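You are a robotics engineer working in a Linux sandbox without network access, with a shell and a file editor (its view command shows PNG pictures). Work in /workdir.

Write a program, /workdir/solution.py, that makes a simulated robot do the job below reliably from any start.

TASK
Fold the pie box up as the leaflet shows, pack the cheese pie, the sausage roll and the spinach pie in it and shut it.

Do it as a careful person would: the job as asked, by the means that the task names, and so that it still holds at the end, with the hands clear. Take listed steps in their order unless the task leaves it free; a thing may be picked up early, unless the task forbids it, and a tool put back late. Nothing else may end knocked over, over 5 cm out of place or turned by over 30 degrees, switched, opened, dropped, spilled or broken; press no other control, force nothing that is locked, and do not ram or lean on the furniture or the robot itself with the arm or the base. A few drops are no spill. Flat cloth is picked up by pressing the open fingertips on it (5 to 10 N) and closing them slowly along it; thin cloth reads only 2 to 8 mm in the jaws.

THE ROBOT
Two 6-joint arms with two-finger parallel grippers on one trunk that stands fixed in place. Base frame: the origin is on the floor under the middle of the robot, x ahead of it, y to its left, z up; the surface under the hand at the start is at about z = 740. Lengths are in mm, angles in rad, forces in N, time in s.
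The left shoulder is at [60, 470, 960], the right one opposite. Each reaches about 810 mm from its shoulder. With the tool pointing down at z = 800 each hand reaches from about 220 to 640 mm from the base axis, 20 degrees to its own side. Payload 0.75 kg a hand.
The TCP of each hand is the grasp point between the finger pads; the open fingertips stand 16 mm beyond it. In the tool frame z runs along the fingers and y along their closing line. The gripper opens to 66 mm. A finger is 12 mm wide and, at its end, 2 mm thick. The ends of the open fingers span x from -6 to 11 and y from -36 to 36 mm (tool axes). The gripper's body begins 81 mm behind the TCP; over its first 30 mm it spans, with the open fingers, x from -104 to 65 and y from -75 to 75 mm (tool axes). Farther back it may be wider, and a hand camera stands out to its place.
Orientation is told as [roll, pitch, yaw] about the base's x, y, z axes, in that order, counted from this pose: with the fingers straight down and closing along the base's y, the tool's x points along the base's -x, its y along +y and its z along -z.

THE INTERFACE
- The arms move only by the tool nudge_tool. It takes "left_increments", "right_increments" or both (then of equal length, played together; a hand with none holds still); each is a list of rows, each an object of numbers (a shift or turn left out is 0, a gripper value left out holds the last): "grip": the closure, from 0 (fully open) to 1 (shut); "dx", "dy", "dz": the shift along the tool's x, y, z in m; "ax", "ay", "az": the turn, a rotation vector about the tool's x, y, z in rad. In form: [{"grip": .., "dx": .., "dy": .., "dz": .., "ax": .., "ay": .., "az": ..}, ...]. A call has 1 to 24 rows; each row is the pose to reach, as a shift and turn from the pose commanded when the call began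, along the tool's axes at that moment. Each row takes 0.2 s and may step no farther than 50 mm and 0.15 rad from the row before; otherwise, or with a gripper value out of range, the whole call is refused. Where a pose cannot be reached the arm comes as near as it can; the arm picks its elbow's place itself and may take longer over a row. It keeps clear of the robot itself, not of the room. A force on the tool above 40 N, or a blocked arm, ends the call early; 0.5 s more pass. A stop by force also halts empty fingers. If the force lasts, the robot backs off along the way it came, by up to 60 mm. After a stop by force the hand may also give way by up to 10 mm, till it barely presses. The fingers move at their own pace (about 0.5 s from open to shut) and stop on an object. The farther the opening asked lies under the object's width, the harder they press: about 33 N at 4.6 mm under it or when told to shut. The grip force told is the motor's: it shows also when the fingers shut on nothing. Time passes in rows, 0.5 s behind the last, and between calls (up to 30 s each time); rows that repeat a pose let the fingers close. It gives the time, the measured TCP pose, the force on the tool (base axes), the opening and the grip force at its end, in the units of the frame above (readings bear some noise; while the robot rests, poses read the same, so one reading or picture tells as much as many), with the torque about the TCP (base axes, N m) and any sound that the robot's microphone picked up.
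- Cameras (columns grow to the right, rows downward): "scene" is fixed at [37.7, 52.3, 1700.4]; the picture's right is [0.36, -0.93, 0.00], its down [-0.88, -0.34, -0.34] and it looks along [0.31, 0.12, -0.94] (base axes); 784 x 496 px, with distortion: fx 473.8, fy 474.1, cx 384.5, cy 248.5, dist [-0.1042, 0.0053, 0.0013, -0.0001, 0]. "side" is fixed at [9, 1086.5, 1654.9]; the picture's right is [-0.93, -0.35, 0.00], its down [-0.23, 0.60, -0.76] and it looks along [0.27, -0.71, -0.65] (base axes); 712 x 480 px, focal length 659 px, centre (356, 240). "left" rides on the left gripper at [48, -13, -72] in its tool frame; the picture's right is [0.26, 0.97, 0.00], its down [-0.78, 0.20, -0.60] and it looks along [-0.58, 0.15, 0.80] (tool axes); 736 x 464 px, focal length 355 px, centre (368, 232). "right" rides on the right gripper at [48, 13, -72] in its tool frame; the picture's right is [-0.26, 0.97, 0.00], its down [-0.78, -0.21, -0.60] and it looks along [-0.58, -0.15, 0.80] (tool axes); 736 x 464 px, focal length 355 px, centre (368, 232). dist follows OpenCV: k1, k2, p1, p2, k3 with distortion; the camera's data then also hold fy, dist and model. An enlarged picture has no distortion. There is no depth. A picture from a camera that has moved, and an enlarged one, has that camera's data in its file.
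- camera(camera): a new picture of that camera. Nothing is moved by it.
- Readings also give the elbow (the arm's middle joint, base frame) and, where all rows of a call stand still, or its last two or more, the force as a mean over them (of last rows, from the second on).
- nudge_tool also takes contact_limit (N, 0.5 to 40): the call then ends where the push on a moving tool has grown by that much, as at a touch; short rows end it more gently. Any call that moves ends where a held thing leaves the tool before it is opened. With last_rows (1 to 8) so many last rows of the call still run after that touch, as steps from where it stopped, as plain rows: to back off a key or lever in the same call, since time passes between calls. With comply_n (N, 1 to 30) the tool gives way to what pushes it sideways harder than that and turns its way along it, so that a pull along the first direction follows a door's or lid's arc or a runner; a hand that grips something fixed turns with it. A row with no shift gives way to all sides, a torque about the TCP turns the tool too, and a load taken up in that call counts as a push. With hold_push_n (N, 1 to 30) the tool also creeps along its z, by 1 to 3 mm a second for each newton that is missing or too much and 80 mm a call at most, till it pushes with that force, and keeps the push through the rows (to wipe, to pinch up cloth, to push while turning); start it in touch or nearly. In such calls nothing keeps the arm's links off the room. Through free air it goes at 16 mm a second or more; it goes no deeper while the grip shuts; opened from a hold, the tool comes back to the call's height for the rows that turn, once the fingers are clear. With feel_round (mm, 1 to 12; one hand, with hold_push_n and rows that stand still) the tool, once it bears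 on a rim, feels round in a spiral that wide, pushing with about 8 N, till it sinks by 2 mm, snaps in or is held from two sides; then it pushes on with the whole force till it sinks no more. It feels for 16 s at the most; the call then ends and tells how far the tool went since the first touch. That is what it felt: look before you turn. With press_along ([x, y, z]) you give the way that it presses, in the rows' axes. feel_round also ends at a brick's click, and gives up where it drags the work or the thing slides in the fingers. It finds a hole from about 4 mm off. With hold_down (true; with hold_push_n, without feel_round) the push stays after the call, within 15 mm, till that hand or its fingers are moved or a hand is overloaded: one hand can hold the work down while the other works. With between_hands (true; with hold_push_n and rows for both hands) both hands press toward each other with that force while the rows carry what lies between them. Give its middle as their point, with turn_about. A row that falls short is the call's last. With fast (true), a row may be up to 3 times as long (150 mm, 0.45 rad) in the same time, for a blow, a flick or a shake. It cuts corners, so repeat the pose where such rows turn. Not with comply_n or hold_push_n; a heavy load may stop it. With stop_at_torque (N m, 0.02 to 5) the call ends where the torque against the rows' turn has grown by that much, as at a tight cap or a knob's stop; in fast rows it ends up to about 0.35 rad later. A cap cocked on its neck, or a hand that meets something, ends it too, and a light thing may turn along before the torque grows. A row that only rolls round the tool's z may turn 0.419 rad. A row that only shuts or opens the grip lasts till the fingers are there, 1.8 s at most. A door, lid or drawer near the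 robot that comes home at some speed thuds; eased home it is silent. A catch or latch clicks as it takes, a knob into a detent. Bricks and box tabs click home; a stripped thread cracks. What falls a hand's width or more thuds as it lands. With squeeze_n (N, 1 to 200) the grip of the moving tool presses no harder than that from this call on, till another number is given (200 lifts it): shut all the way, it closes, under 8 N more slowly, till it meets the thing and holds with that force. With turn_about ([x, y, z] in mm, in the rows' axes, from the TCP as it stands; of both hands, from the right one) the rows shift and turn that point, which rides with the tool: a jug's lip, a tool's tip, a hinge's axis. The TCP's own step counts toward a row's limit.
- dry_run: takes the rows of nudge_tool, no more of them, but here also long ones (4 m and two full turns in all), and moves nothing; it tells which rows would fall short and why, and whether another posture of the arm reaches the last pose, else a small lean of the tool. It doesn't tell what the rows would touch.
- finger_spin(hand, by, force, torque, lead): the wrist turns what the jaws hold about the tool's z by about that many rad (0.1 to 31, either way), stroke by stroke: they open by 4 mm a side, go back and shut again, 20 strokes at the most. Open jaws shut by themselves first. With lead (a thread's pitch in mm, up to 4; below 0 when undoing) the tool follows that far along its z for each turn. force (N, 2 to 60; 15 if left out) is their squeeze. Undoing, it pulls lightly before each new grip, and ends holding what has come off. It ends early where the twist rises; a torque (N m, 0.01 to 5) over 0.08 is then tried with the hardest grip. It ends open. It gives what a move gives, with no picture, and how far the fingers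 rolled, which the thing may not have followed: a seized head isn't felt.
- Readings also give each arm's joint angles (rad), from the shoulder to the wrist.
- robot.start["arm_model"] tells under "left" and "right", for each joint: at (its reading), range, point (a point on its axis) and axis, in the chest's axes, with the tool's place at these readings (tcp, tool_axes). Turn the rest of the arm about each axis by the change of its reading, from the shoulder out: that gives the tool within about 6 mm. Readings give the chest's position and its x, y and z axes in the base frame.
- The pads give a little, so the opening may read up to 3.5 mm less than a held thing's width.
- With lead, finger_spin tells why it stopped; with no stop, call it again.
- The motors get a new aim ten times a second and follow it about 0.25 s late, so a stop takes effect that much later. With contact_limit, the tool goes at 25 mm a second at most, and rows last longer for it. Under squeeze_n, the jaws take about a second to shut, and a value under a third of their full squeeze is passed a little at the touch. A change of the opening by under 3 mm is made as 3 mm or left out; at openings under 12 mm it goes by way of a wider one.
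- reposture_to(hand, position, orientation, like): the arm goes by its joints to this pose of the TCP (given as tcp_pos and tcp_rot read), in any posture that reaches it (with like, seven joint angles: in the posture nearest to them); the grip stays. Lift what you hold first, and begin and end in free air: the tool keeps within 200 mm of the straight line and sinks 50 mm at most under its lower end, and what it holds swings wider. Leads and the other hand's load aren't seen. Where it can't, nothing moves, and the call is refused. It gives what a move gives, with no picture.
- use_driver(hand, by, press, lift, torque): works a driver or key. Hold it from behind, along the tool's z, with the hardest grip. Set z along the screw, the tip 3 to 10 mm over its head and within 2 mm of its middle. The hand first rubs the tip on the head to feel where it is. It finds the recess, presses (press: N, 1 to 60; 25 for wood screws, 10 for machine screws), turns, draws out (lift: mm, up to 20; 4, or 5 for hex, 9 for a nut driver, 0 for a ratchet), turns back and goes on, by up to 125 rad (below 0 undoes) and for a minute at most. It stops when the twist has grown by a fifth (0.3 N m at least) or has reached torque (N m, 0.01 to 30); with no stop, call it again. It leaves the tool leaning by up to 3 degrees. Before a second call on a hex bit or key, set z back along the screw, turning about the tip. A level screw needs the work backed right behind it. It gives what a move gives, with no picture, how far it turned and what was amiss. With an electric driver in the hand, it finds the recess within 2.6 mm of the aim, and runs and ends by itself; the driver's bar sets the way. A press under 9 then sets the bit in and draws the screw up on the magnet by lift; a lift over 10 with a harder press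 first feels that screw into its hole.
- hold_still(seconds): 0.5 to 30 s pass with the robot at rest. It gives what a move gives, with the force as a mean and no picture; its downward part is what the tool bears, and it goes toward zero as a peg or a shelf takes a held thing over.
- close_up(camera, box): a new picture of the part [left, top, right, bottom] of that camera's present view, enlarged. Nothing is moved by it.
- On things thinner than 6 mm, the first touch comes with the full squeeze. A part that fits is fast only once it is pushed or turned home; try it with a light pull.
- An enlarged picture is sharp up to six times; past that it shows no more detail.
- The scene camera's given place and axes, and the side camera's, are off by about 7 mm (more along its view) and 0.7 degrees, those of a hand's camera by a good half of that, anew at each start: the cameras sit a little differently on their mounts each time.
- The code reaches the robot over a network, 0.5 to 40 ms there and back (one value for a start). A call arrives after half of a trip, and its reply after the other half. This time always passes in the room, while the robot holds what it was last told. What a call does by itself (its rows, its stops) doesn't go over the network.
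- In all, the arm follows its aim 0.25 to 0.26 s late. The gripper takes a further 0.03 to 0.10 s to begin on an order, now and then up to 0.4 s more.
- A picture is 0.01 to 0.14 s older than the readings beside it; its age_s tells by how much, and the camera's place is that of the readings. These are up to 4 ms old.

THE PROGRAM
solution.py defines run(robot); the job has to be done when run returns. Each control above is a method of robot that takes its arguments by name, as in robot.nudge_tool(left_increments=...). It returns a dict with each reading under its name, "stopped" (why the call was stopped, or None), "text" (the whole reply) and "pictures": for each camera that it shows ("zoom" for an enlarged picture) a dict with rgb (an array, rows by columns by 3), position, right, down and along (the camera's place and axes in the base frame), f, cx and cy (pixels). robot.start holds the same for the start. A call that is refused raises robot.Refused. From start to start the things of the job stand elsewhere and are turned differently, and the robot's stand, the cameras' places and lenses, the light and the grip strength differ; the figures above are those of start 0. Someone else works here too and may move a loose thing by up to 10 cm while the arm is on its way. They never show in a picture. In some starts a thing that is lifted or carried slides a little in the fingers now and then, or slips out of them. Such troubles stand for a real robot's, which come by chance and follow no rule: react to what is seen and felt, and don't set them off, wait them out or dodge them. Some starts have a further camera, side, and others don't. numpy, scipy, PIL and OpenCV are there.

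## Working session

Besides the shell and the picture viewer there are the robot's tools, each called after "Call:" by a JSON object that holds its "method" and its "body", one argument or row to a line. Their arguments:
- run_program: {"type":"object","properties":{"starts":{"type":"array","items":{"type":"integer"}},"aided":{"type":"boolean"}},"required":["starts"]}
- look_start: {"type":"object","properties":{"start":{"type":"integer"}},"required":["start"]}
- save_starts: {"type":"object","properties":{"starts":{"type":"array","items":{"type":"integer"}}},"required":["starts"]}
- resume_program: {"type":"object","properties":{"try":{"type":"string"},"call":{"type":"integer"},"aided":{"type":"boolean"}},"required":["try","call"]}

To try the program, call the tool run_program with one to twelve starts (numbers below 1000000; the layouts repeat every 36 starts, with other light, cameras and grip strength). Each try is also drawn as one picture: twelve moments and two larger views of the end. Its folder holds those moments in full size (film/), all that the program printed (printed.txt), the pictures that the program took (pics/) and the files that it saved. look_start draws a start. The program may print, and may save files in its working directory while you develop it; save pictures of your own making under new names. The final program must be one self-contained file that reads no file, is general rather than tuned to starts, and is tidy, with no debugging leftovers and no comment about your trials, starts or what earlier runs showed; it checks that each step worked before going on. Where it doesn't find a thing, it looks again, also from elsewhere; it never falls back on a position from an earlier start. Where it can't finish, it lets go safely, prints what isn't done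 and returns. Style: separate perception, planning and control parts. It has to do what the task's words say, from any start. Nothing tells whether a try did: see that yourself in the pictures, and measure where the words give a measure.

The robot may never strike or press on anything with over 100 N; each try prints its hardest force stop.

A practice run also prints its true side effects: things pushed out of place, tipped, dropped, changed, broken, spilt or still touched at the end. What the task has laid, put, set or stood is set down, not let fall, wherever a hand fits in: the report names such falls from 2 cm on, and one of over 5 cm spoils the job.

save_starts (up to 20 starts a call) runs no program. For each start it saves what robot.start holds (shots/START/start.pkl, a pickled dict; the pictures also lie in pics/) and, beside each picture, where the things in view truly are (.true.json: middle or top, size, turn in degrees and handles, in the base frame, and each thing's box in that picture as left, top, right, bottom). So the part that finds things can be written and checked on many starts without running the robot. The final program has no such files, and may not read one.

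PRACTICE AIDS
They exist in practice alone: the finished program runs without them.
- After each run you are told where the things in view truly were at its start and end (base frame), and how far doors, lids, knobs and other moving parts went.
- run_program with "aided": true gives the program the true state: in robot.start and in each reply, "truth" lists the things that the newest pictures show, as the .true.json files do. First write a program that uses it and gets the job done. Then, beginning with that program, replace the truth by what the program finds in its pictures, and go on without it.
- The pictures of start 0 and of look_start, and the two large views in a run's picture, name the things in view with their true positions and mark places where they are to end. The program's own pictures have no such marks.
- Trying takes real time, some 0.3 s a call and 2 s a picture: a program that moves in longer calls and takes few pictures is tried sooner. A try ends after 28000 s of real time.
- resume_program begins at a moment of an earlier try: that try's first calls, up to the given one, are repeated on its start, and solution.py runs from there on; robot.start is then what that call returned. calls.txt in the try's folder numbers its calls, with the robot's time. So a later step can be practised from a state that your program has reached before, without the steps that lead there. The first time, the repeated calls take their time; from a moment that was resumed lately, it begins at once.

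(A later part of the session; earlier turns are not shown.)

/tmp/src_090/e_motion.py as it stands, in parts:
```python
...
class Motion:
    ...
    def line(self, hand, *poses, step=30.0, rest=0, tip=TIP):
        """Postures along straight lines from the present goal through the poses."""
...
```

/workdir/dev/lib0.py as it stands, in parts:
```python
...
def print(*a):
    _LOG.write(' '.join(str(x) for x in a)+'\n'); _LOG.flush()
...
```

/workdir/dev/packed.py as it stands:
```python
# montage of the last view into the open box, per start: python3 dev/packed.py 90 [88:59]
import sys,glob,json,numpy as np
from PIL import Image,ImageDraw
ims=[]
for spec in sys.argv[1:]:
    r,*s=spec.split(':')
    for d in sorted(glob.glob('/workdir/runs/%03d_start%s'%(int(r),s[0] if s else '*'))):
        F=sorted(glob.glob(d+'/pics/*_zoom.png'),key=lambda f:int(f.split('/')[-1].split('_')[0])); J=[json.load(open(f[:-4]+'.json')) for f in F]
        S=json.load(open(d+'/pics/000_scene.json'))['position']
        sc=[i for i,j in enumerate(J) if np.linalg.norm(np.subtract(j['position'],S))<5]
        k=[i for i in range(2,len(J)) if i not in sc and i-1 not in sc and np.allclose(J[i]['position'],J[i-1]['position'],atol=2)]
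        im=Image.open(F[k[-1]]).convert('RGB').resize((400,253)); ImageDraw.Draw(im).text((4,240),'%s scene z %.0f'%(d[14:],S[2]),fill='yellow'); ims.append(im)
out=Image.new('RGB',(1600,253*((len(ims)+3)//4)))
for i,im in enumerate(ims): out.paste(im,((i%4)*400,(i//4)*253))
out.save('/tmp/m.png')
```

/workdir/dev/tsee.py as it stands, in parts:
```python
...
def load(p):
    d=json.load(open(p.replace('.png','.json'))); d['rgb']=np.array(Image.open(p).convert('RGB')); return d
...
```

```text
truly, at the start (base frame, mm): pie box middle [303.0, 65.0, 741.0], turned -60.0 degrees; cheese pie middle [281.0, -335.0, 755.0], turned -6.0 degrees; pie box inside top [306.0, 67.0, 742.0], turned -60.0 degrees; sausage roll middle [290.0, -247.0, 756.0], turned -6.0 degrees; spinach pie middle [299.0, -160.0, 755.0], turned -6.0 degrees; pastry tray middle [290.0, -247.0, 745.0], turned -6.0 degrees; pie box right inner wall middle [397.0, -102.0, 741.0], turned to 0.0 degrees (shut 90.0, open 0.0); pie box right wall top middle [380.0, -72.0, 741.0], turned to 0.0 degrees (shut 90.0, open 0.0); pie box front wall middle [224.0, 20.0, 741.0], turned to 0.0 degrees (shut 90.0, open 0.0); pie box right front ear middle [282.0, -79.0, 741.0], turned to -0.0 degrees (shut 90.0, open 0.0); pie box right outer wall middle [363.0, -42.0, 741.0], turned to -0.1 degrees (shut 90.0, open 0.0); pie box back wall middle [382.0, 109.0, 741.0], turned to -0.1 degrees (shut 90.0, open 0.0); pie box right back ear middle [436.0, 9.0, 741.0], turned to -0.0 degrees (shut 90.0, open 0.0); pie box left front ear middle [169.0, 120.0, 741.0], turned to 0.0 degrees (shut 90.0, open 0.0); pie box left outer wall middle [242.0, 172.0, 741.0], turned to -0.0 degrees (shut 90.0, open 0.0); pie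 box left back ear middle [324.0, 208.0, 741.0], turned to -0.0 degrees (shut 90.0, open 0.0)
truly, at the end (base frame, mm): pie box middle [379.0, 149.0, 741.0], turned -85.0 degrees; cheese pie middle [357.0, 183.0, 752.0], turned -176.0 degrees; pie box inside top [383.0, 149.0, 742.0], turned -85.0 degrees; sausage roll middle [418.0, 125.0, 753.0], turned -85.0 degrees; spinach pie middle [369.0, 110.0, 752.0], turned 130.0 degrees; dehumidifier fan middle [480.0, -690.0, 910.0], turned to -0.0 degrees (shut 0.0, open 360.0); pie box left wall top middle [372.0, 237.0, 805.0], turned to 88.3 degrees (shut 90.0, open 0.0); pie box left outer wall middle [371.0, 239.0, 773.0], turned to 89.6 degrees (shut 90.0, open 0.0); pie box left front ear middle [339.0, 234.0, 772.0], turned to 89.5 degrees (shut 90.0, open 0.0); pie box left lid wing middle [372.0, 230.0, 779.0], turned to 92.3 degrees (shut 90.0, open 0.0); pie box left inner wall middle [372.0, 234.0, 774.0], turned to 91.1 degrees (shut 90.0, open 0.0); pie box left back ear middle [404.0, 240.0, 771.0], turned to 89.5 degrees (shut 90.0, open 0.0); pastry tray middle [290.0, -245.0, 744.0], turned -6.0 degrees; pie box lid middle [380.0, 149.0, 803.0], turned to 91.5 degrees (shut 90.0, open 0.0); pie box front wall middle [321.0, 144.0, 773.0], turned to 89.4 degrees (shut 90.0, open 0.0); pie box tuck flap middle [323.0, 144.0, 772.0], turned to 88.1 degrees (shut 90.0, open 0.0)
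truly, parts that move: pie box right inner wall turns from 90 (shut) to 0 (open) degrees: 0 at the start, -0.2 to 104.5 on the way, 89.4 at the end; pie box right wall top turns from 90 (shut) to 0 (open) degrees: 0 at the start, -0.3 to 103 on the way, 90 at the end; pie box front wall turns from 90 (shut) to 0 (open) degrees: 0 at the start, 0 to 143.4 on the way, 89.4 at the end; pie box right front ear turns from 90 (shut) to 0 (open) degrees: -0 at the start, -6.4 to 152.8 on the way, 89.5 at the end; pie box right outer wall turns from 90 (shut) to 0 (open) degrees: -0.1 at the start, -0.1 to 90.4 on the way, 89.6 at the end; pie box back wall turns from 90 (shut) to 0 (open) degrees: -0.1 at the start, -0.1 to 148.1 on the way, 90.6 at the end; pie box right back ear turns from 90 (shut) to 0 (open) degrees: -0 at the start, -21.3 to 154.4 on the way, 89.5 at the end; pie box left front ear turns from 90 (shut) to 0 (open) degrees: 0 at the start, -27.8 to 153.3 on the way, 89.5 at the end
Could not raise the back wall: a hand could not reach its place
The box is folded, packed and shut.
```

```bash
cd /workdir && cmp solution.py dev/final_090.py && echo same && python3 -m py_compile solution.py && wc -l solution.py && python3 dev/packed.py 91; ls runs/091_start168; cat runs/091_start168/printed.txt | head -60
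```

```text
same
2736 solution.py
calls.txt
film
film.png
pics
printed.txt
solution.py
Could not pack the cheese pie: stopped in row 5 (right hand): the held thing left the tool; the commanded pose is now the measured one
The box is folded, packed and shut.
```

View /workdir/runs/091_start168/film.png

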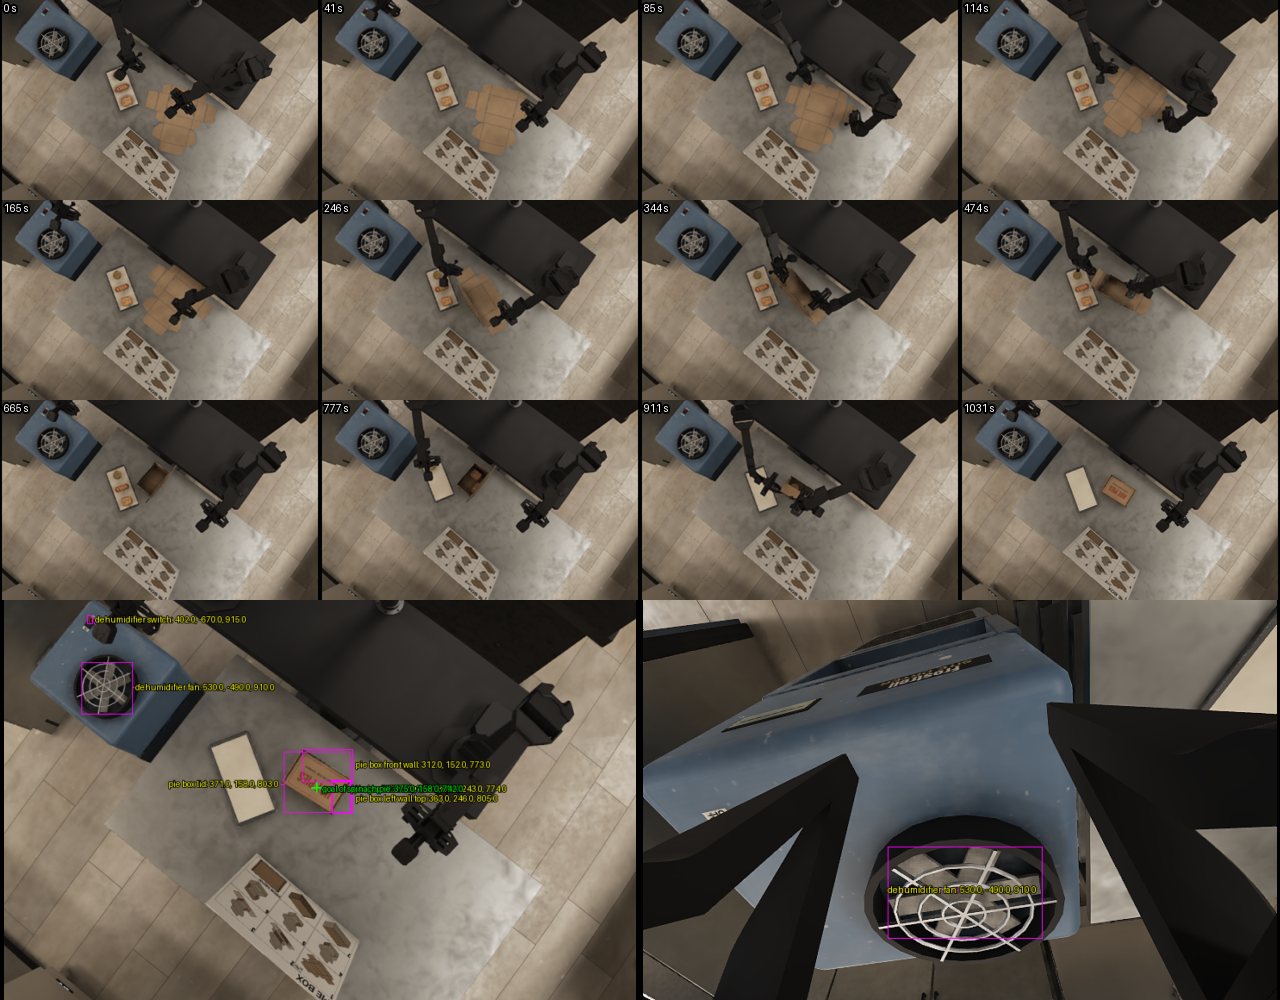

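View /tmp/m.png

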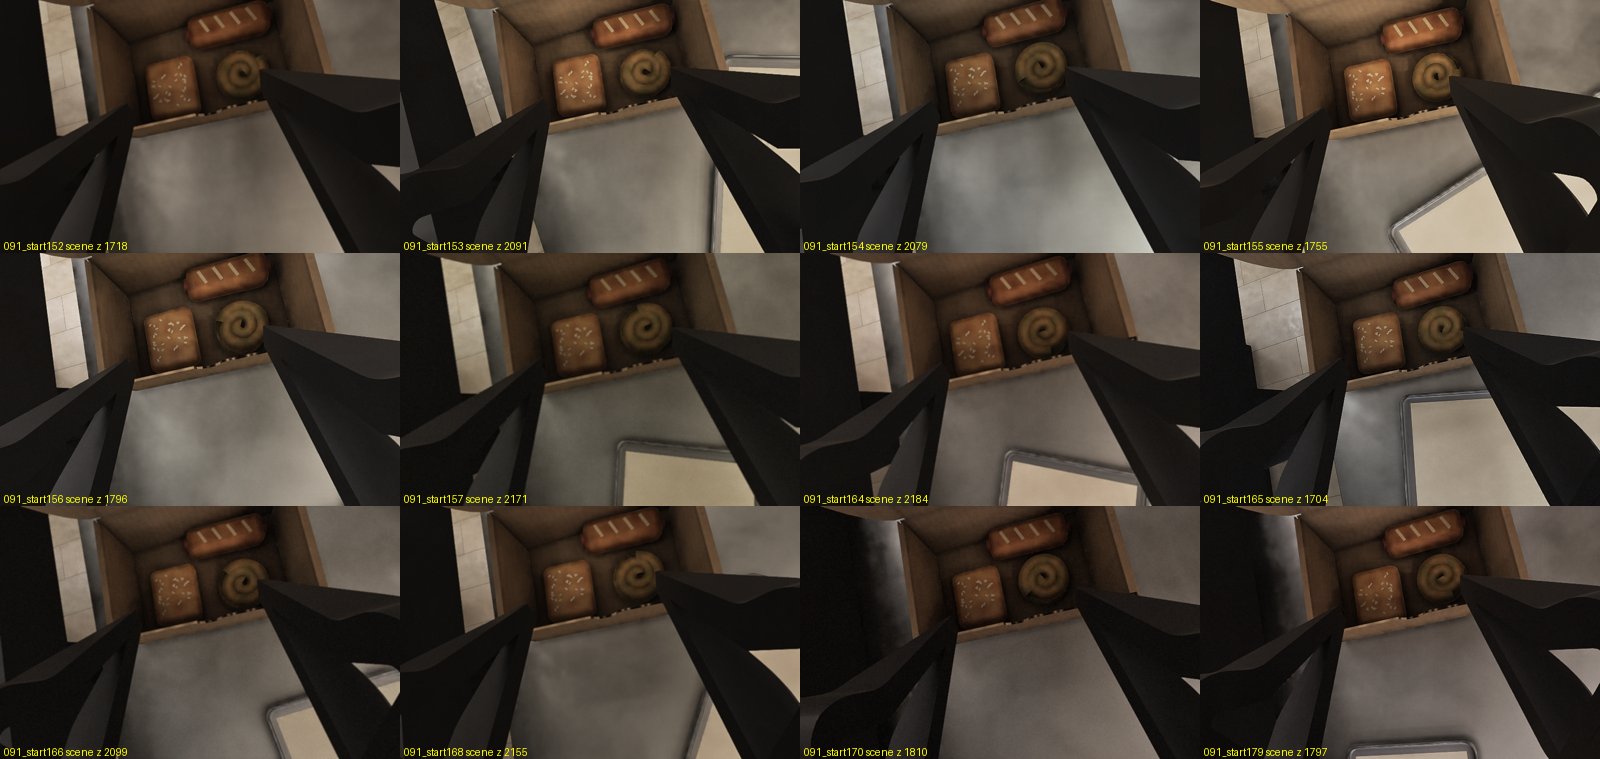

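```bash
cd /workdir && grep -n -i "left the tool" runs/091_start168/calls.txt | cut -c1-300; wc -l runs/091_start168/calls.txt; awk '{print substr($0,1,170)}' runs/091_start168/calls.txt | sed -n '1,5p'; ls runs/091_start168/pics | grep png | tr '\n' ' '
```

```text
604 runs/091_start168/calls.txt
1 3.2 s nudge_tool
2 3.2 s close_up
3 4.3 s close_up
4 4.7 s close_up
5 5.6 s reposture_to
000_left.png 000_right.png 000_scene.png 000_side.png 002_zoom.png 003_zoom.png 004_zoom.png 008_zoom.png 012_zoom.png 018_zoom.png 022_zoom.png 024_zoom.png 029_zoom.png 032_zoom.png 036_zoom.png 038_zoom.png 041_zoom.png 042_zoom.png 046_zoom.png 047_zoom.png 055_zoom.png 056_zoom.png 062_zoom.png 069_zoom.png 070_zoom.png 076_zoom.png 077_zoom.png 085_zoom.png 086_zoom.png 092_zoom.png 093_zoom.png 098_zoom.png 099_zoom.png 108_zoom.png 109_zoom.png 110_zoom.png 111_zoom.png 121_zoom.png 122_zoom.png 131_zoom.png 132_zoom.png 140_zoom.png 141_zoom.png 154_zoom.png 157_zoom.png 158_zoom.png 165_zoom.png 166_zoom.png 173_zoom.png 174_zoom.png 175_zoom.png 180_zoom.png 181_zoom.png 182_zoom.png 191_zoom.png 192_zoom.png 193_zoom.png 200_zoom.png 201_zoom.png 209_zoom.png 210_zoom.png 221_zoom.png 224_zoom.png 225_zoom.png 230_zoom.png 231_zoom.png 243_zoom.png 244_zoom.png 245_zoom.png 257_zoom.png 258_zoom.png 259_zoom.png 262_zoom.png 263_zoom.png 276_zoom.png 277_zoom.png 278_zoom.png 282_zoom.png 283_zoom.png 286_zoom.png 287_zoom.png 290_zoom.png 291_zoom.png 299_zoom.png 301_zoom.png 304_zoom.png 305_zoom.png 328_zoom.png 329_zoom.png 330_zoom.png 336_zoom.png 337_zoom.png 352_zoom.png 353_zoom.png 354_zoom.png 364_zoom.png 365_zoom.png 366_zoom.png 371_zoom.png 372_zoom.png 385_zoom.png 386_zoom.png 387_zoom.png 390_zoom.png 391_zoom.png 410_zoom.png 411_zoom.png 412_zoom.png 418_zoom.png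 419_zoom.png 424_zoom.png 425_zoom.png 430_zoom.png 431_zoom.png 441_zoom.png 443_zoom.png 446_zoom.png 460_zoom.png 461_zoom.png 463_zoom.png 466_zoom.png 473_zoom.png 474_zoom.png 482_zoom.png 483_zoom.png 484_zoom.png 486_zoom.png 488_zoom.png 491_zoom.png 498_zoom.png 499_zoom.png 506_zoom.png 507_zoom.png 508_zoom.png 510_zoom.png 513_zoom.png 516_zoom.png 523_zoom.png 524_zoom.png 531_zoom.png 532_zoom.png 533_zoom.png 536_zoom.png 537_zoom.png 543_zoom.png 544_zoom.png 549_zoom.png 550_zoom.png 560_zoom.png 562_zoom.png 563_zoom.png 582_zoom.png 583_zoom.png 584_zoom.png 596_zoom.png 597_zoom.png 598_zoom.png 601_zoom.png 602_zoom.png 603_zoom.png 626_zoom.png 627_zoom.png 628_zoom.png 631_zoom.png 632_zoom.png 654_zoom.png 655_zoom.png 
```

```bash
cd /workdir && python3 - <<'E'
from PIL import Image, ImageDraw
n=['430','431','441','443','446','460','461','463','466','473','474','482']
W,H=400,260
m=Image.new('RGB',(4*W,3*H))
for i,k in enumerate(n):
    im=Image.open(f'runs/091_start168/pics/{k}_zoom.png').convert('RGB'); im.thumbnail((W,H))
    ImageDraw.Draw(im).text((4,4),k,fill=(255,255,0)); m.paste(im,((i%4)*W,(i//4)*H))
m.save('/tmp/slip168.png')
E
grep -n -E "^(3[89][0-9]|4[0-4][0-9]) " runs/091_start168/calls.txt | cut -d: -f2- | cut -c1-110 | tr '\n' ';'; echo; grep -n -i -E "open\(|pickle|np\.load|imread|truth|#.*(start [0-9]|trial|run [0-9])" solution.py
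```

```text
380 657.4 s close_up;381 659.0 s nudge_tool;382 660.3 s nudge_tool;383 664.7 s nudge_tool;384 664.7 s close_up;385 664.9 s close_up;386 668.6 s nudge_tool;387 670.0 s nudge_tool;388 672.0 s nudge_tool;389 673.1 s nudge_tool;390 677.1 s nudge_tool;391 678.4 s nudge_tool;392 679.4 s nudge_tool;393 680.1 s reposture_to;394 683.0 s nudge_tool;395 683.1 s close_up;396 688.2 s nudge_tool;397 688.3 s close_up;398 689.1 s nudge_tool;399 690.5 s nudge_tool;400 690.5 s close_up;401 691.3 s nudge_tool;402 692.3 s nudge_tool;403 693.0 s nudge_tool;404 696.0 s nudge_tool;405 698.4 s nudge_tool;406 699.1 s reposture_to;407 699.9 s nudge_tool;408 701.5 s nudge_tool;409 703.0 s nudge_tool;410 704.1 s nudge_tool;411 705.3 s nudge_tool;412 710.1 s nudge_tool;413 710.1 s close_up;414 710.4 s close_up;415 714.3 s nudge_tool;416 714.4 s close_up;417 715.2 s nudge_tool;418 716.6 s nudge_tool;419 716.6 s close_up;420 717.5 s nudge_tool;421 718.4 s nudge_tool;422 719.2 s nudge_tool;423 722.4 s nudge_tool;424 724.1 s nudge_tool;425 726.7 s nudge_tool;426 726.7 s close_up;427 726.8 s close_up;428 729.0 s nudge_tool;429 729.9 s nudge_tool;430 731.2 s nudge_tool;431 732.3 s nudge_tool;432 734.5 s nudge_tool;433 737.0 s nudge_tool;434 737.0 s close_up;435 737.1 s close_up;436 737.4 s close_up;437 741.4 s nudge_tool;438 741.4 s close_up;439 745.1 s nudge_tool;440 745.1 s close_up;441 745.9 s nudge_tool;442 747.3 s nudge_tool;443 747.3 s close_up;444 748.1 s nudge_tool;445 749.1 s nudge_tool;446 749.8 s nudge_tool;447 754.4 s nudge_tool;448 755.9 s nudge_tool;449 757.9 s nudge_tool;
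```

View /tmp/slip168.png

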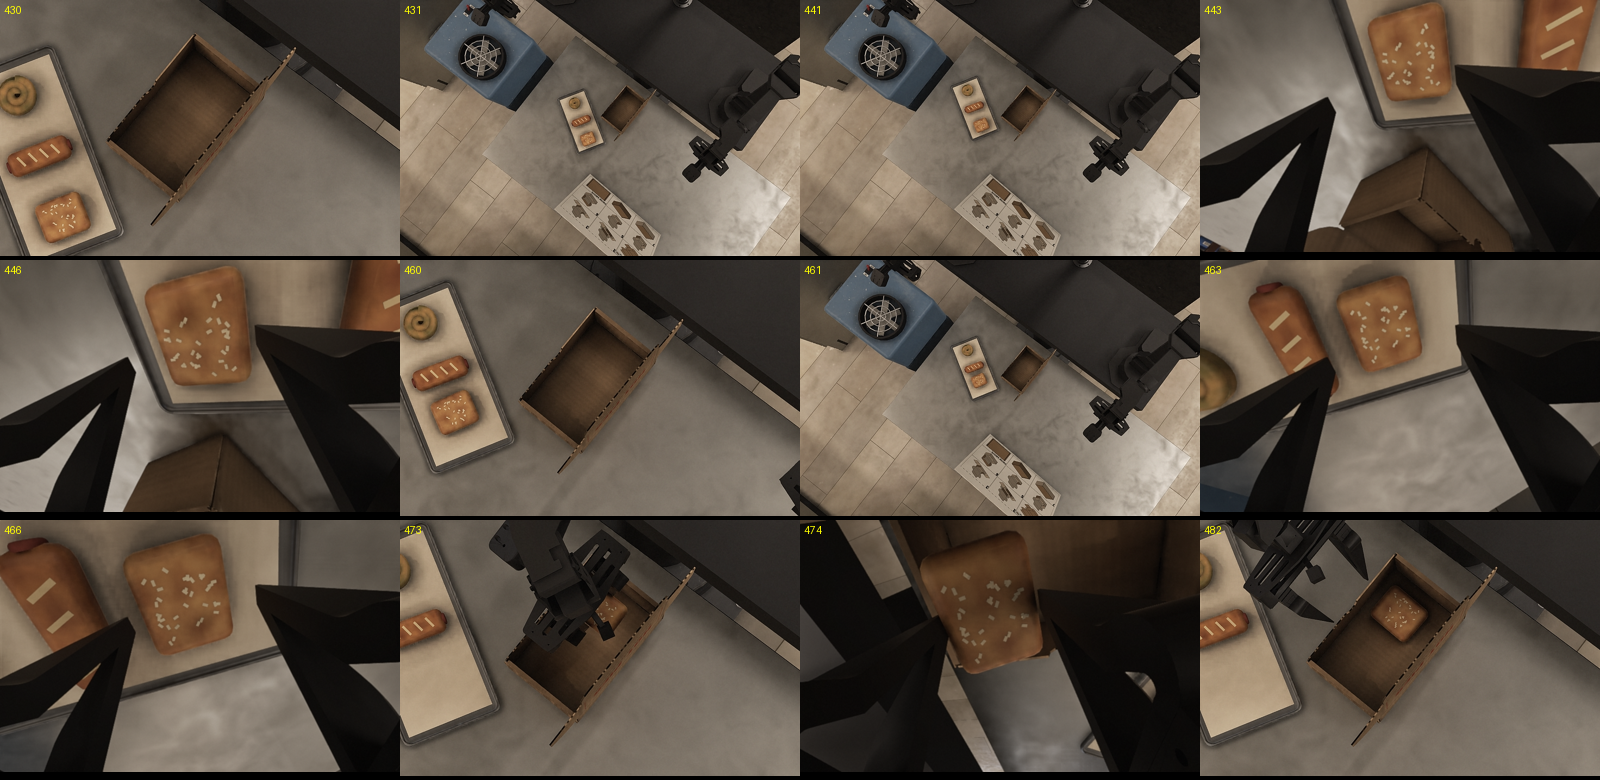

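```bash
cd /workdir && grep -n -i "tray" solution.py | cut -c1-170 | head -70; ls runs/091_start168/pics | grep -E "^(000|431|441|461)"; cat runs/091_start168/pics/431_zoom.json; ls runs | grep -E "^09[01]" | tr '\n' ' '; for d in runs/090_start* runs/091_start*; do echo "$d: $(tr '\n' '|' < $d/printed.txt)"; done
```

```text
975:TRAY_SIZE = vec(140, 280)
1023:def find_tray(view):
1024:    """The tray's pose, by its dark rim."""
1028:    score, pose = best_match(rim, SEARCHED[0], grid, rounded(*(TRAY_SIZE - 18), 2), rounded(*(TRAY_SIZE - 2), 6), (0, 1),
1222:        box, tray = self.world.box, self.world.tray
1225:        if tray is not None:
1226:            view.hidden |= view.mask([(fit.box.pose @ box.pose.inverse() @ tray)(tray_solid(-15).points)])
1558:def tray_solid(inset=0):
1559:    x, y = TRAY_SIZE / 2 - inset
1563:TRAY = tray_solid()
1573:        self.box = self.leaflet = self.tray = self.near_edge = self.table_end = None
1589:    def on_tray(self, point):
1590:        return self.tray is not None and all(np.abs(self.tray.inverse()(point)[:2]) < TRAY_SIZE / 2)
1593:        """Those points of the flat blank's outline on which the tray lies."""
1594:        return [] if self.box.angles["back"] > 10 else list(filter(self.on_tray, self.box.pose(RIM)))
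1597:        poses = {"leaflet": self.leaflet, "tray": self.tray, "table's end": self.table_end, **self.pastries}
1598:        solids = {"leaflet": LEAFLET, "tray": TRAY, "table's end": BEYOND}
1655:        """What the box has to keep clear of. Where there is hardly any room, it may graze the tray's rim."""
1657:        if margin < 3 and "tray" in things:
1658:            things["tray"] = tray_solid(14).placed(self.world.tray)
1744:    def tray_grip(self, hand, near, shift=NO_SHIFT):
1745:        """The stroke that sets the jaws astride the tray's rim, as near as can be to a point.
1747:        It can be made just as well once the tray has been moved by the shift.
1749:        tray, box, (x, y) = self.world.tray, self.world.box, TRAY_SIZE / 2 - 4
1751:        spots = [(tray((s * x, along, 0)), 90) for s in (-1, 1) for along in range(-110, 111, 22)]
1752:        spots += [(tray((along, s * y, 0)), 0) for s in (-1, 1) for along in (-48, 0, 48)]
1755:            lean = deg(Box(tray).yaw) + along
1757:            postures = (self.postures(stroke, frame, space, 3, ("table", "tray")) for frame, space in ends)
1760:        raise Trouble("there is no hold on the tray")
1779:        space, height = self.spaces(10, self.world.box, PASTRIES)[hand], 11 if self.world.on_tray(pose.p) else 8
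1788:                postures = self.postures(stroke, frame, space, -3, ("table", "tray"))
1791:                    gap = min(space.gap(postures[-1], OPEN, ("table", "tray")), gaps.min() - 14, 12)
1795:    def tray_shift(self, wanted):
1796:        """A shift of the tray that goes as far in the wanted direction and meets nothing."""
1798:        around = Space(self.arms["right"], world.things(("tray", *PASTRIES)), world.box).solids
1801:            gaps = Solids({"tray": TRAY.placed(world.tray + shift + 20 * UP)}).gaps(around)
1802:            if gaps.min() > 8 and (world.tray + shift).p[0] > world.near_edge + 90:
1804:        raise Trouble("the tray cannot be moved")
1807:        """The shift of the tray that brings a pastry on it within easy reach."""
1809:        if not self.world.on_tray(place):
1812:        return self.tray_shift(unit(inward) * max(norm(inward) - EASY_REACH, 25))
1908:            gap, part, thing = space.nearest(q, width, ("table", "tray"))
2080:        self.surveyed, self.tray_offset = False, NO_SHIFT
2125:        yield "put the tray back", norm(self.tray_offset) < 22, self.return_tray, []
2203:        if world.tray is not None:
2204:            world.table_end = on_table(0, TRAY.placed(world.tray).points[:, 1].min(), 0)
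2207:        """Finds the tray and the pastries that are still to be packed."""
2209:        world.tray = find_tray(view) or world.tray
2359:    def take_tray(self, stroke):
2365:            raise Trouble("the tray's rim is not in the jaws")
2367:    def leave_tray(self, stroke, shift=NO_SHIFT):
2368:        """Sets the tray down, that far from where it was taken, and sees where it and the pastries are."""
2369:        hands, world, before = self.hands, self.world, self.world.tray
2371:        world.pastries = {name: pose + shift * world.on_tray(pose.p) for name, pose in world.pastries.items()}
2372:        world.tray += shift
2377:        self.tray_offset = self.tray_offset + world.tray.p - before.p
2379:    def move_tray(self, shift):
2380:        """Slides the tray by its near end."""
2381:        stroke = self.planner.tray_grip("right", self.hands.arms["right"].shoulder, shift)
2382:        self.take_tray(stroke)
2383:        self.leave_tray(stroke, shift)
2386:        """Slides the tray aside. If the table is still crowded after that, the box has to do with less room."""
2389:        if self.world.tray is not None:
2390:            self.move_tray(self.planner.tray_shift(vec(0, -60, 0)))
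2392:    def return_tray(self):
2393:        """First the box goes to where it will be shut, clear of the tray's own place."""
2394:        world, tray = self.world, self.world.tray
2395:        world.tray += -self.tray_offset
2399:            world.tray = tray
2402:        self.move_tray(-self.tray_offset)
000_left.json
000_left.png
000_right.json
000_right.png
000_scene.json
000_scene.png
000_side.json
000_side.png
431_zoom.json
431_zoom.png
441_zoom.json
441_zoom.png
461_zoom.json
461_zoom.png
{"position": [489.6, 234.3, 2155.4], "right": [-0.6036, 0.7973, 0.0], "down": [0.7954, 0.6022, -0.0684], "along": [-0.0545, -0.0413, -0.9977], "f": 609.0, "cx": 449.5, "cy": 269.6, "age_s": 0.099}090_start144 090_start145 090_start146 090_start147 090_start148 090_start149 090_start150 090_start151 090_start32 090_start33 090_start34 090_start35 091_start152 091_start153 091_start154 091_start155 091_start156 091_start157 091_start164 091_start165 091_start166 091_start168 091_start170 091_start179 runs/090_start144: Could not pack the cheese pie: there is no room for the box|The box is folded, packed and shut.|
runs/090_start145: Could not pack the spinach pie: it has been moved|The box is folded, packed and shut.|
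runs/090_start146: The box is folded, packed and shut.|
runs/090_start147: The box is folded, packed and shut.|
runs/090_start148: The box is folded, packed and shut.|
runs/090_start149: Could not pack the cheese pie: it has been moved|The box is folded, packed and shut.|
runs/090_start150: Could not pack the cheese pie: it has been moved|The box is folded, packed and shut.|
runs/090_start151: The box is folded, packed and shut.|
runs/090_start32: The box is folded, packed and shut.|
runs/090_start33: The box is folded, packed and shut.|
runs/090_start34: The box is folded, packed and shut.|
runs/090_start35: Could not raise the back wall: a hand could not reach its place|The box is folded, packed and shut.|
runs/091_start152: The box is folded, packed and shut.|
runs/091_start153: Could not pack the cheese pie: there is no room for the box|The box is folded, packed and shut.|
runs/091_start154: The box is folded, packed and shut.|
runs/091_start155: The box is folded, packed and shut.|
runs/091_start156: The box is folded, packed and shut.|
runs/091_start157: Could not pack the cheese pie: there is no room for the box|The box is folded, packed and shut.|
runs/091_start164: The box is folded, packed and shut.|
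runs/091_start165: Could not raise the back wall: there is no room for the box|The box is folded, packed and shut.|
runs/091_start166: The box is folded, packed and shut.|
runs/091_start168: Could not pack the cheese pie: stopped in row 5 (right hand): the held thing left the tool; the commanded pose is now the measured one|The box is folded, packed and shut.|
runs/091_start170: The box is folded, packed and shut.|
runs/091_start179: Could not raise the back wall: a hand could not reach its place|The box is folded, packed and shut.|
```

```bash
cd /workdir && ls runs/091_start168/film; sed -n 2100,2135p solution.py; sed -n 1023,1034p solution.py; grep -n "^class View" -A32 solution.py | cut -c1-160; sed -n 2195,2222p solution.py
```

```text
00_0s.png
01_41s.png
02_85s.png
03_114s.png
04_165s.png
05_246s.png
06_344s.png
07_474s.png
08_665s.png
09_777s.png
10_911s.png
11_1031s.png
    def steps(self):
        """Each step's name, whether it is done, how it is done, and how it may have left the creases if it fails."""
        angles = self.angles if self.box else Box(Pose()).angles

        def unsure(*names):
            return [{name: angles[name] for name in names}]

        yield "find the things", self.surveyed, self.survey, []
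        if isinstance(self.trouble, Crowded):
            yield "make room for the box", self.planner.lenient, self.make_room, []
        for wall in WALLS:
            yield f"raise the {wall} wall", angles[wall] > 62, partial(self.raise_wall, wall), unsure(wall, f"left {wall} ear")
        for side in ("right", "left"):
            outer, top, inner = (f"{side} {part}" for part in ("outer", "top", "inner"))
            rolled = angles[top] > 30
            for wall in WALLS:
                ear = f"{side} {wall} ear"
                yield f"fold the {ear} in", rolled or angles[ear] > 70, partial(self.fold_ear, side, wall), unsure(ear)
            yield f"raise the {side} side", rolled or angles[outer] > 35, partial(self.raise_side, side), unsure(outer)
            if side == "right":
                yield "set the back wall upright", rolled or angles["back"] > 82, self.square_back, unsure("back")
            shapes = [dict(zip((outer, top, inner), shape)) for shape in ((48, 0, 0), (51, 57, 37), (90, 82, 98))]
            yield f"roll and lock the {side} side", side in self.locked, partial(self.lock_side, side), shapes
        for name in BERTHS:
            yield f"pack the {name}", name in self.world.packed, partial(self.pack, name), []
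        yield "put the tray back", norm(self.tray_offset) < 22, self.return_tray, []
        for part in ("left wing", "tuck", "right wing"):
            least, step = (48, self.fold_tuck) if part == "tuck" else (86, partial(self.fold_wing, part.split()[0]))
            yield f"fold the lid's {part}", angles[part] > least or angles["lid"] > 35, step, unsure(part)
        yield "shut the lid", angles["lid"] > 85, self.shut, LID_STATES

    def run(self):
        tries = Counter()
        while True:
            left = [(name, step, outcomes) for name, done, step, outcomes in self.steps() if not done]
            if not left or tries[left[0][0]] >= self.TRIES:
def find_tray(view):
    """The tray's pose, by its dark rim."""
    grid = 3.0
    light = view.from_above(view.light, *SEARCHED, TABLE + 7, grid)
    rim = np.clip(cv2.morphologyEx(light, cv2.MORPH_BLACKHAT, np.ones((7, 7))) / 0.2, 0, 1)
    score, pose = best_match(rim, SEARCHED[0], grid, rounded(*(TRAY_SIZE - 18), 2), rounded(*(TRAY_SIZE - 2), 6), (0, 1),
                             np.arange(0, 180, 2))
    return pose if score > 0.45 else None


class Pastry:
    """A kind of pastry: its length, width and height, and the radius of its corners."""
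658:class View:
659-    """A picture without distortion and the pose of its camera, with what it shows of card, of shading and of the arms.
660-
661-    Card is told from the grey table and the black arms by its warm colour. The colour cast and the brightness are
662-    taken from the part of the picture around the focus points. Beyond the bare table, which ends at x = far, other
663-    things may have that colour too.
664-    """
665-
666-    def __init__(self, picture, pose, focus, slack, far):
667-        self.pose, self.slack, self.f = pose, slack, picture["f"]
668-        self.centre = vec(picture["cx"], picture["cy"]) - 0.5
669-        rgb = cv2.GaussianBlur(picture["rgb"].astype(np.float32), (0, 0), 0.8) + 6
670-        self.size = np.array(rgb.shape[1::-1])
671-        self.light = np.log(rgb.mean(2))
672-        self.scale = norm(np.mean(focus, 0) - pose.p) / self.f
673-        warmth = np.log(rgb[..., 0] / rgb[..., 2])
674-        pixels = self.project(focus)
675-        x0, y0 = np.clip(pixels.min(0) - 25, 0, self.size - 120).astype(int)
676-        x1, y1 = np.clip(pixels.max(0) + 25, (x0 + 120, y0 + 120), self.size).astype(int)
677-        near, light = warmth[y0:y1:3, x0:x1:3], self.light[y0:y1:3, x0:x1:3]
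678-        grey = near < np.percentile(near, 10) + 0.14
679-        self.card = (warmth - np.median(near[grey])) / CARD_WARMTH
680-        gold = 2 * np.log(rgb[..., 1] / rgb[..., 2])
681-        self.baked = (gold - np.median(gold[y0:y1:3, x0:x1:3][grey])) / CARD_WARMTH
682-        dark = (self.light < np.percentile(light, 80) - 0.8) & (self.card < 0.55)
683-        hidden = cv2.morphologyEx(dark.astype(np.uint8), cv2.MORPH_OPEN, self.disc(3))
684-        self.hidden = cv2.dilate(cv2.morphologyEx(hidden, cv2.MORPH_CLOSE, self.disc(8)), self.disc(3))
685-        self.shrink = max(1, round(1.6 / self.scale))
686-        columns, rows = np.meshgrid(*map(np.arange, self.size))
687-        rays = np.dstack([columns - self.centre[0], rows - self.centre[1], np.full(rows.shape, self.f)]) @ pose.R.T
688-        self.cluttered = np.uint8(rays @ (pose.p[2] - TABLE, 0, far - pose.p[0]) > 0)
689-        self.vote = np.clip((self.card - 0.5) / 0.3, -1, 1 - 0.8 * self.cluttered) * (1 - self.hidden) * (self.card < 1.7)
690-        self.coarse_vote = self.shrunk(self.vote)
        self.surveyed = True

    def find_things(self, view):
        world, reach = self.world, np.vstack(outlines(self.box))
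        leaflet = find_leaflet(view) or on_table(reach[:, 0].max(), 0, 0)
        world.leaflet = leaflet @ Pose((max(0, leaflet.inverse()(reach)[:, 0].max() + 4), 0, 0))
        world.near_edge = reach[:, 0].min()
        self.find_food(view)
        if world.tray is not None:
            world.table_end = on_table(0, TRAY.placed(world.tray).points[:, 1].min(), 0)

    def find_food(self, view):
        """Finds the tray and the pastries that are still to be packed."""
        world = self.world
        world.tray = find_tray(view) or world.tray
        world.pastries = find_pastries(view, world, [name for name in PASTRIES if name not in world.packed])

    def calibrate(self):
        def overview():
            return Fit([self.eyes.overhead(np.vstack(outlines(self.box)))], self.box, floating(15, 2), {}).solve()

        before = overview()
        sightings = {hand: self.sightings(hand) for hand in HANDS}
        fit = overview()
        if not close_to(fit.box.pose, before.box.pose, 4, 1):
            raise Trouble("the blank has been moved")
        self.eyes.scene, pose = calibrate(self.hands.arms, Sighting(fit, 0.1), sightings)
        self.world.box = Box(pose)
```

```bash
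cd /workdir && cat > /tmp/traycheck.py <<'E'
import glob, json, numpy as np, cv2
from PIL import Image, ImageDraw
tiles=[]
for d in sorted(glob.glob('runs/09[01]_start*')):
    fs=sorted(glob.glob(d+'/film/*.png'))
    a,b=[np.array(Image.open(f).convert('RGB')) for f in (fs[0],fs[-1])]
    c=json.load(open(d+'/pics/000_scene.json'))
    s=np.array(Image.open(d+'/pics/000_scene.png'))
    k=a.shape[1]/s.shape[1]
    xs,ys=np.meshgrid(np.arange(150,750,1.5),np.arange(350,-450,-1.5),indexing='xy')
    P=np.stack([xs,ys,np.full(xs.shape,747.)],-1).reshape(-1,3)
    R=np.array([c['right'],c['down'],c['along']]); q=(P-c['position'])@R.T
    K=np.array([[c['f'],0,c['cx']],[0,c.get('fy',c['f']),c['cy']],[0,0,1.]])
    uv=cv2.projectPoints(q,np.zeros(3),np.zeros(3),K,np.array(c.get('dist',[0]*5),float))[0].reshape(*xs.shape,2).astype(np.float32)*k
    A,B=[cv2.remap(i,uv[...,0],uv[...,1],cv2.INTER_LINEAR).mean(2) for i in (a,b)]
    t=np.clip(np.dstack([A,B,B])*1.25,0,255).astype(np.uint8)
    im=Image.fromarray(t).resize((240,320)); dr=ImageDraw.Draw(im); dr.text((3,3),d[5:],fill=(255,255,0)); dr.line((5,310,25,310),fill=(255,255,0),width=3)
    tiles.append(im)
m=Image.new('RGB',(240*8,320*3))
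for i,t in enumerate(tiles): m.paste(t,((i%8)*240,(i//8)*320))
m.save('/tmp/tray.png'); print(a.shape,s.shape,len(tiles))
E
python3 /tmp/traycheck.py
```

```text
(400, 640, 3) (496, 784, 3) 24
```

View /tmp/tray.png

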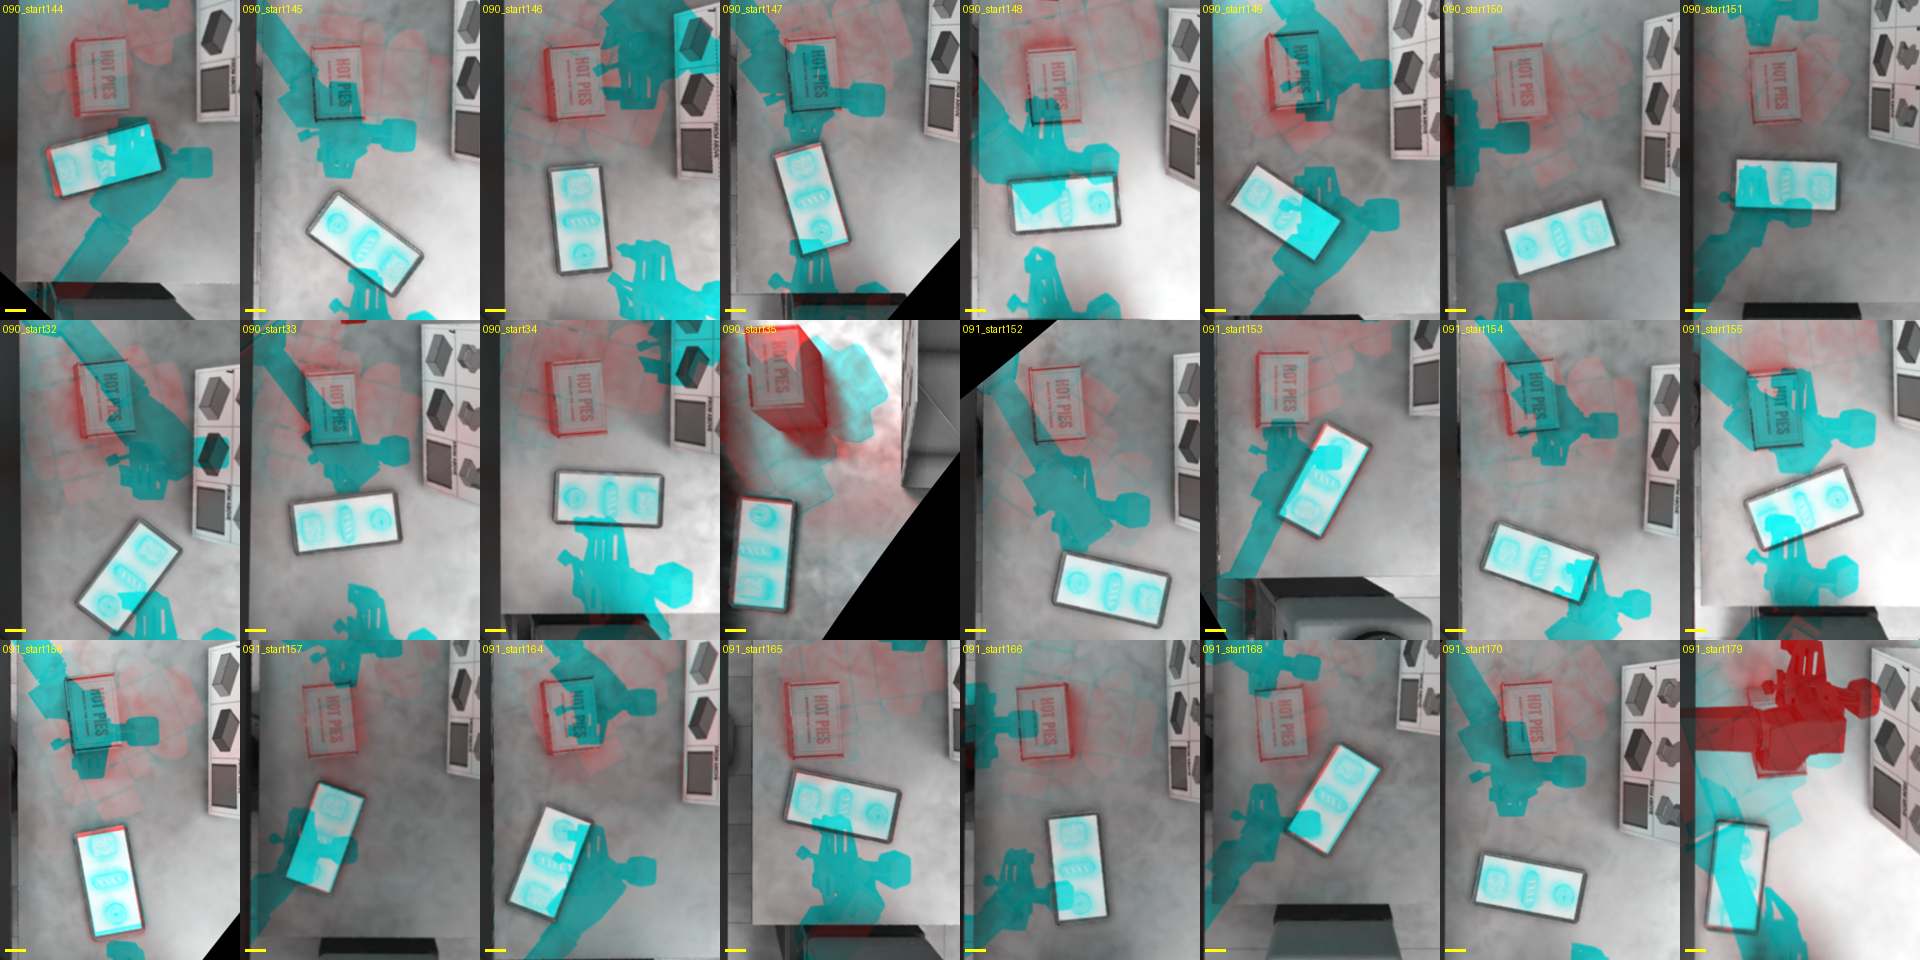

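View /workdir/runs/091_start179/film.png

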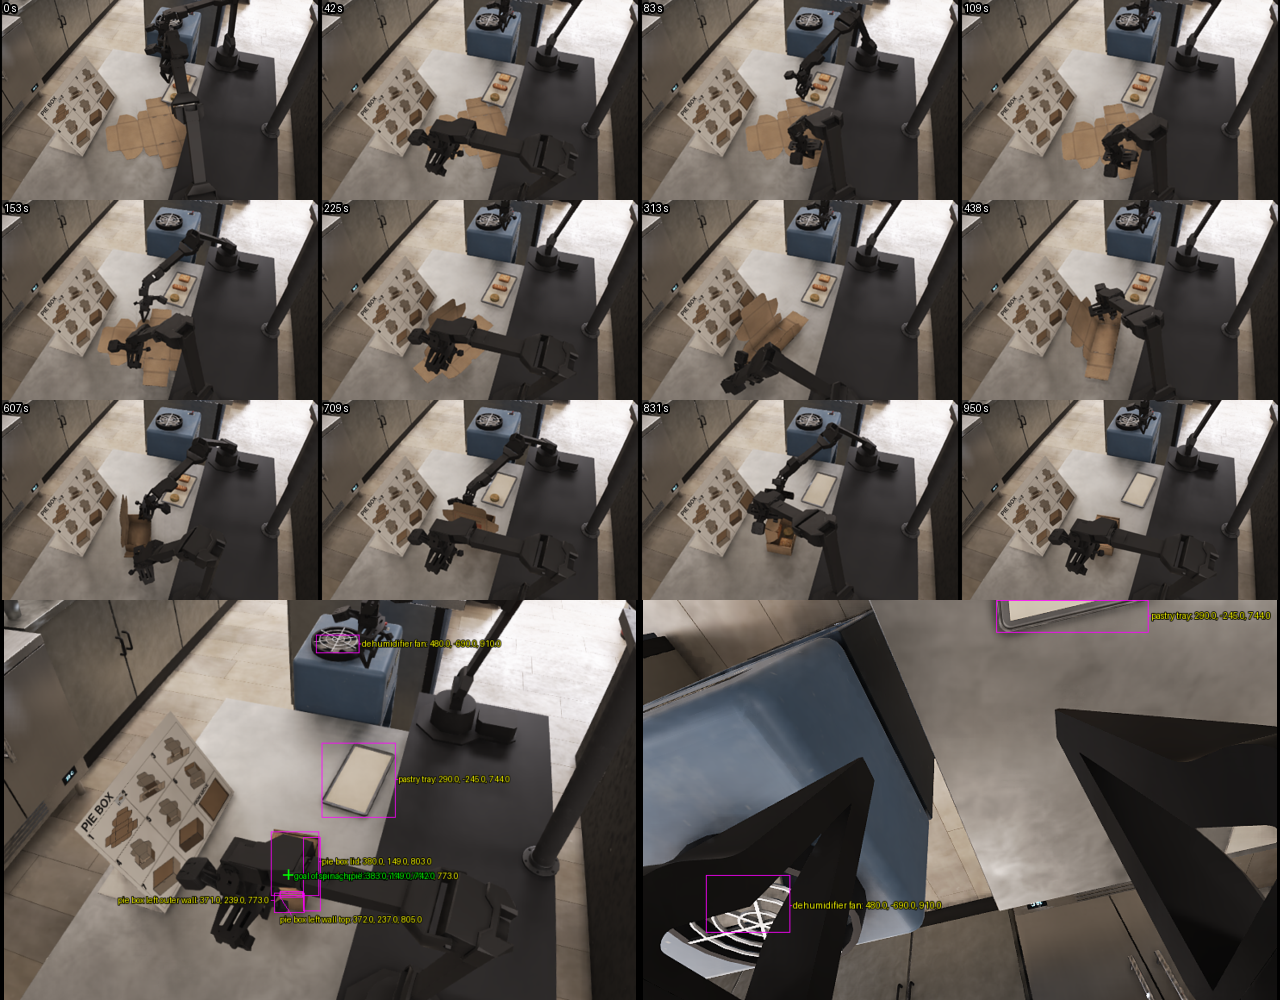

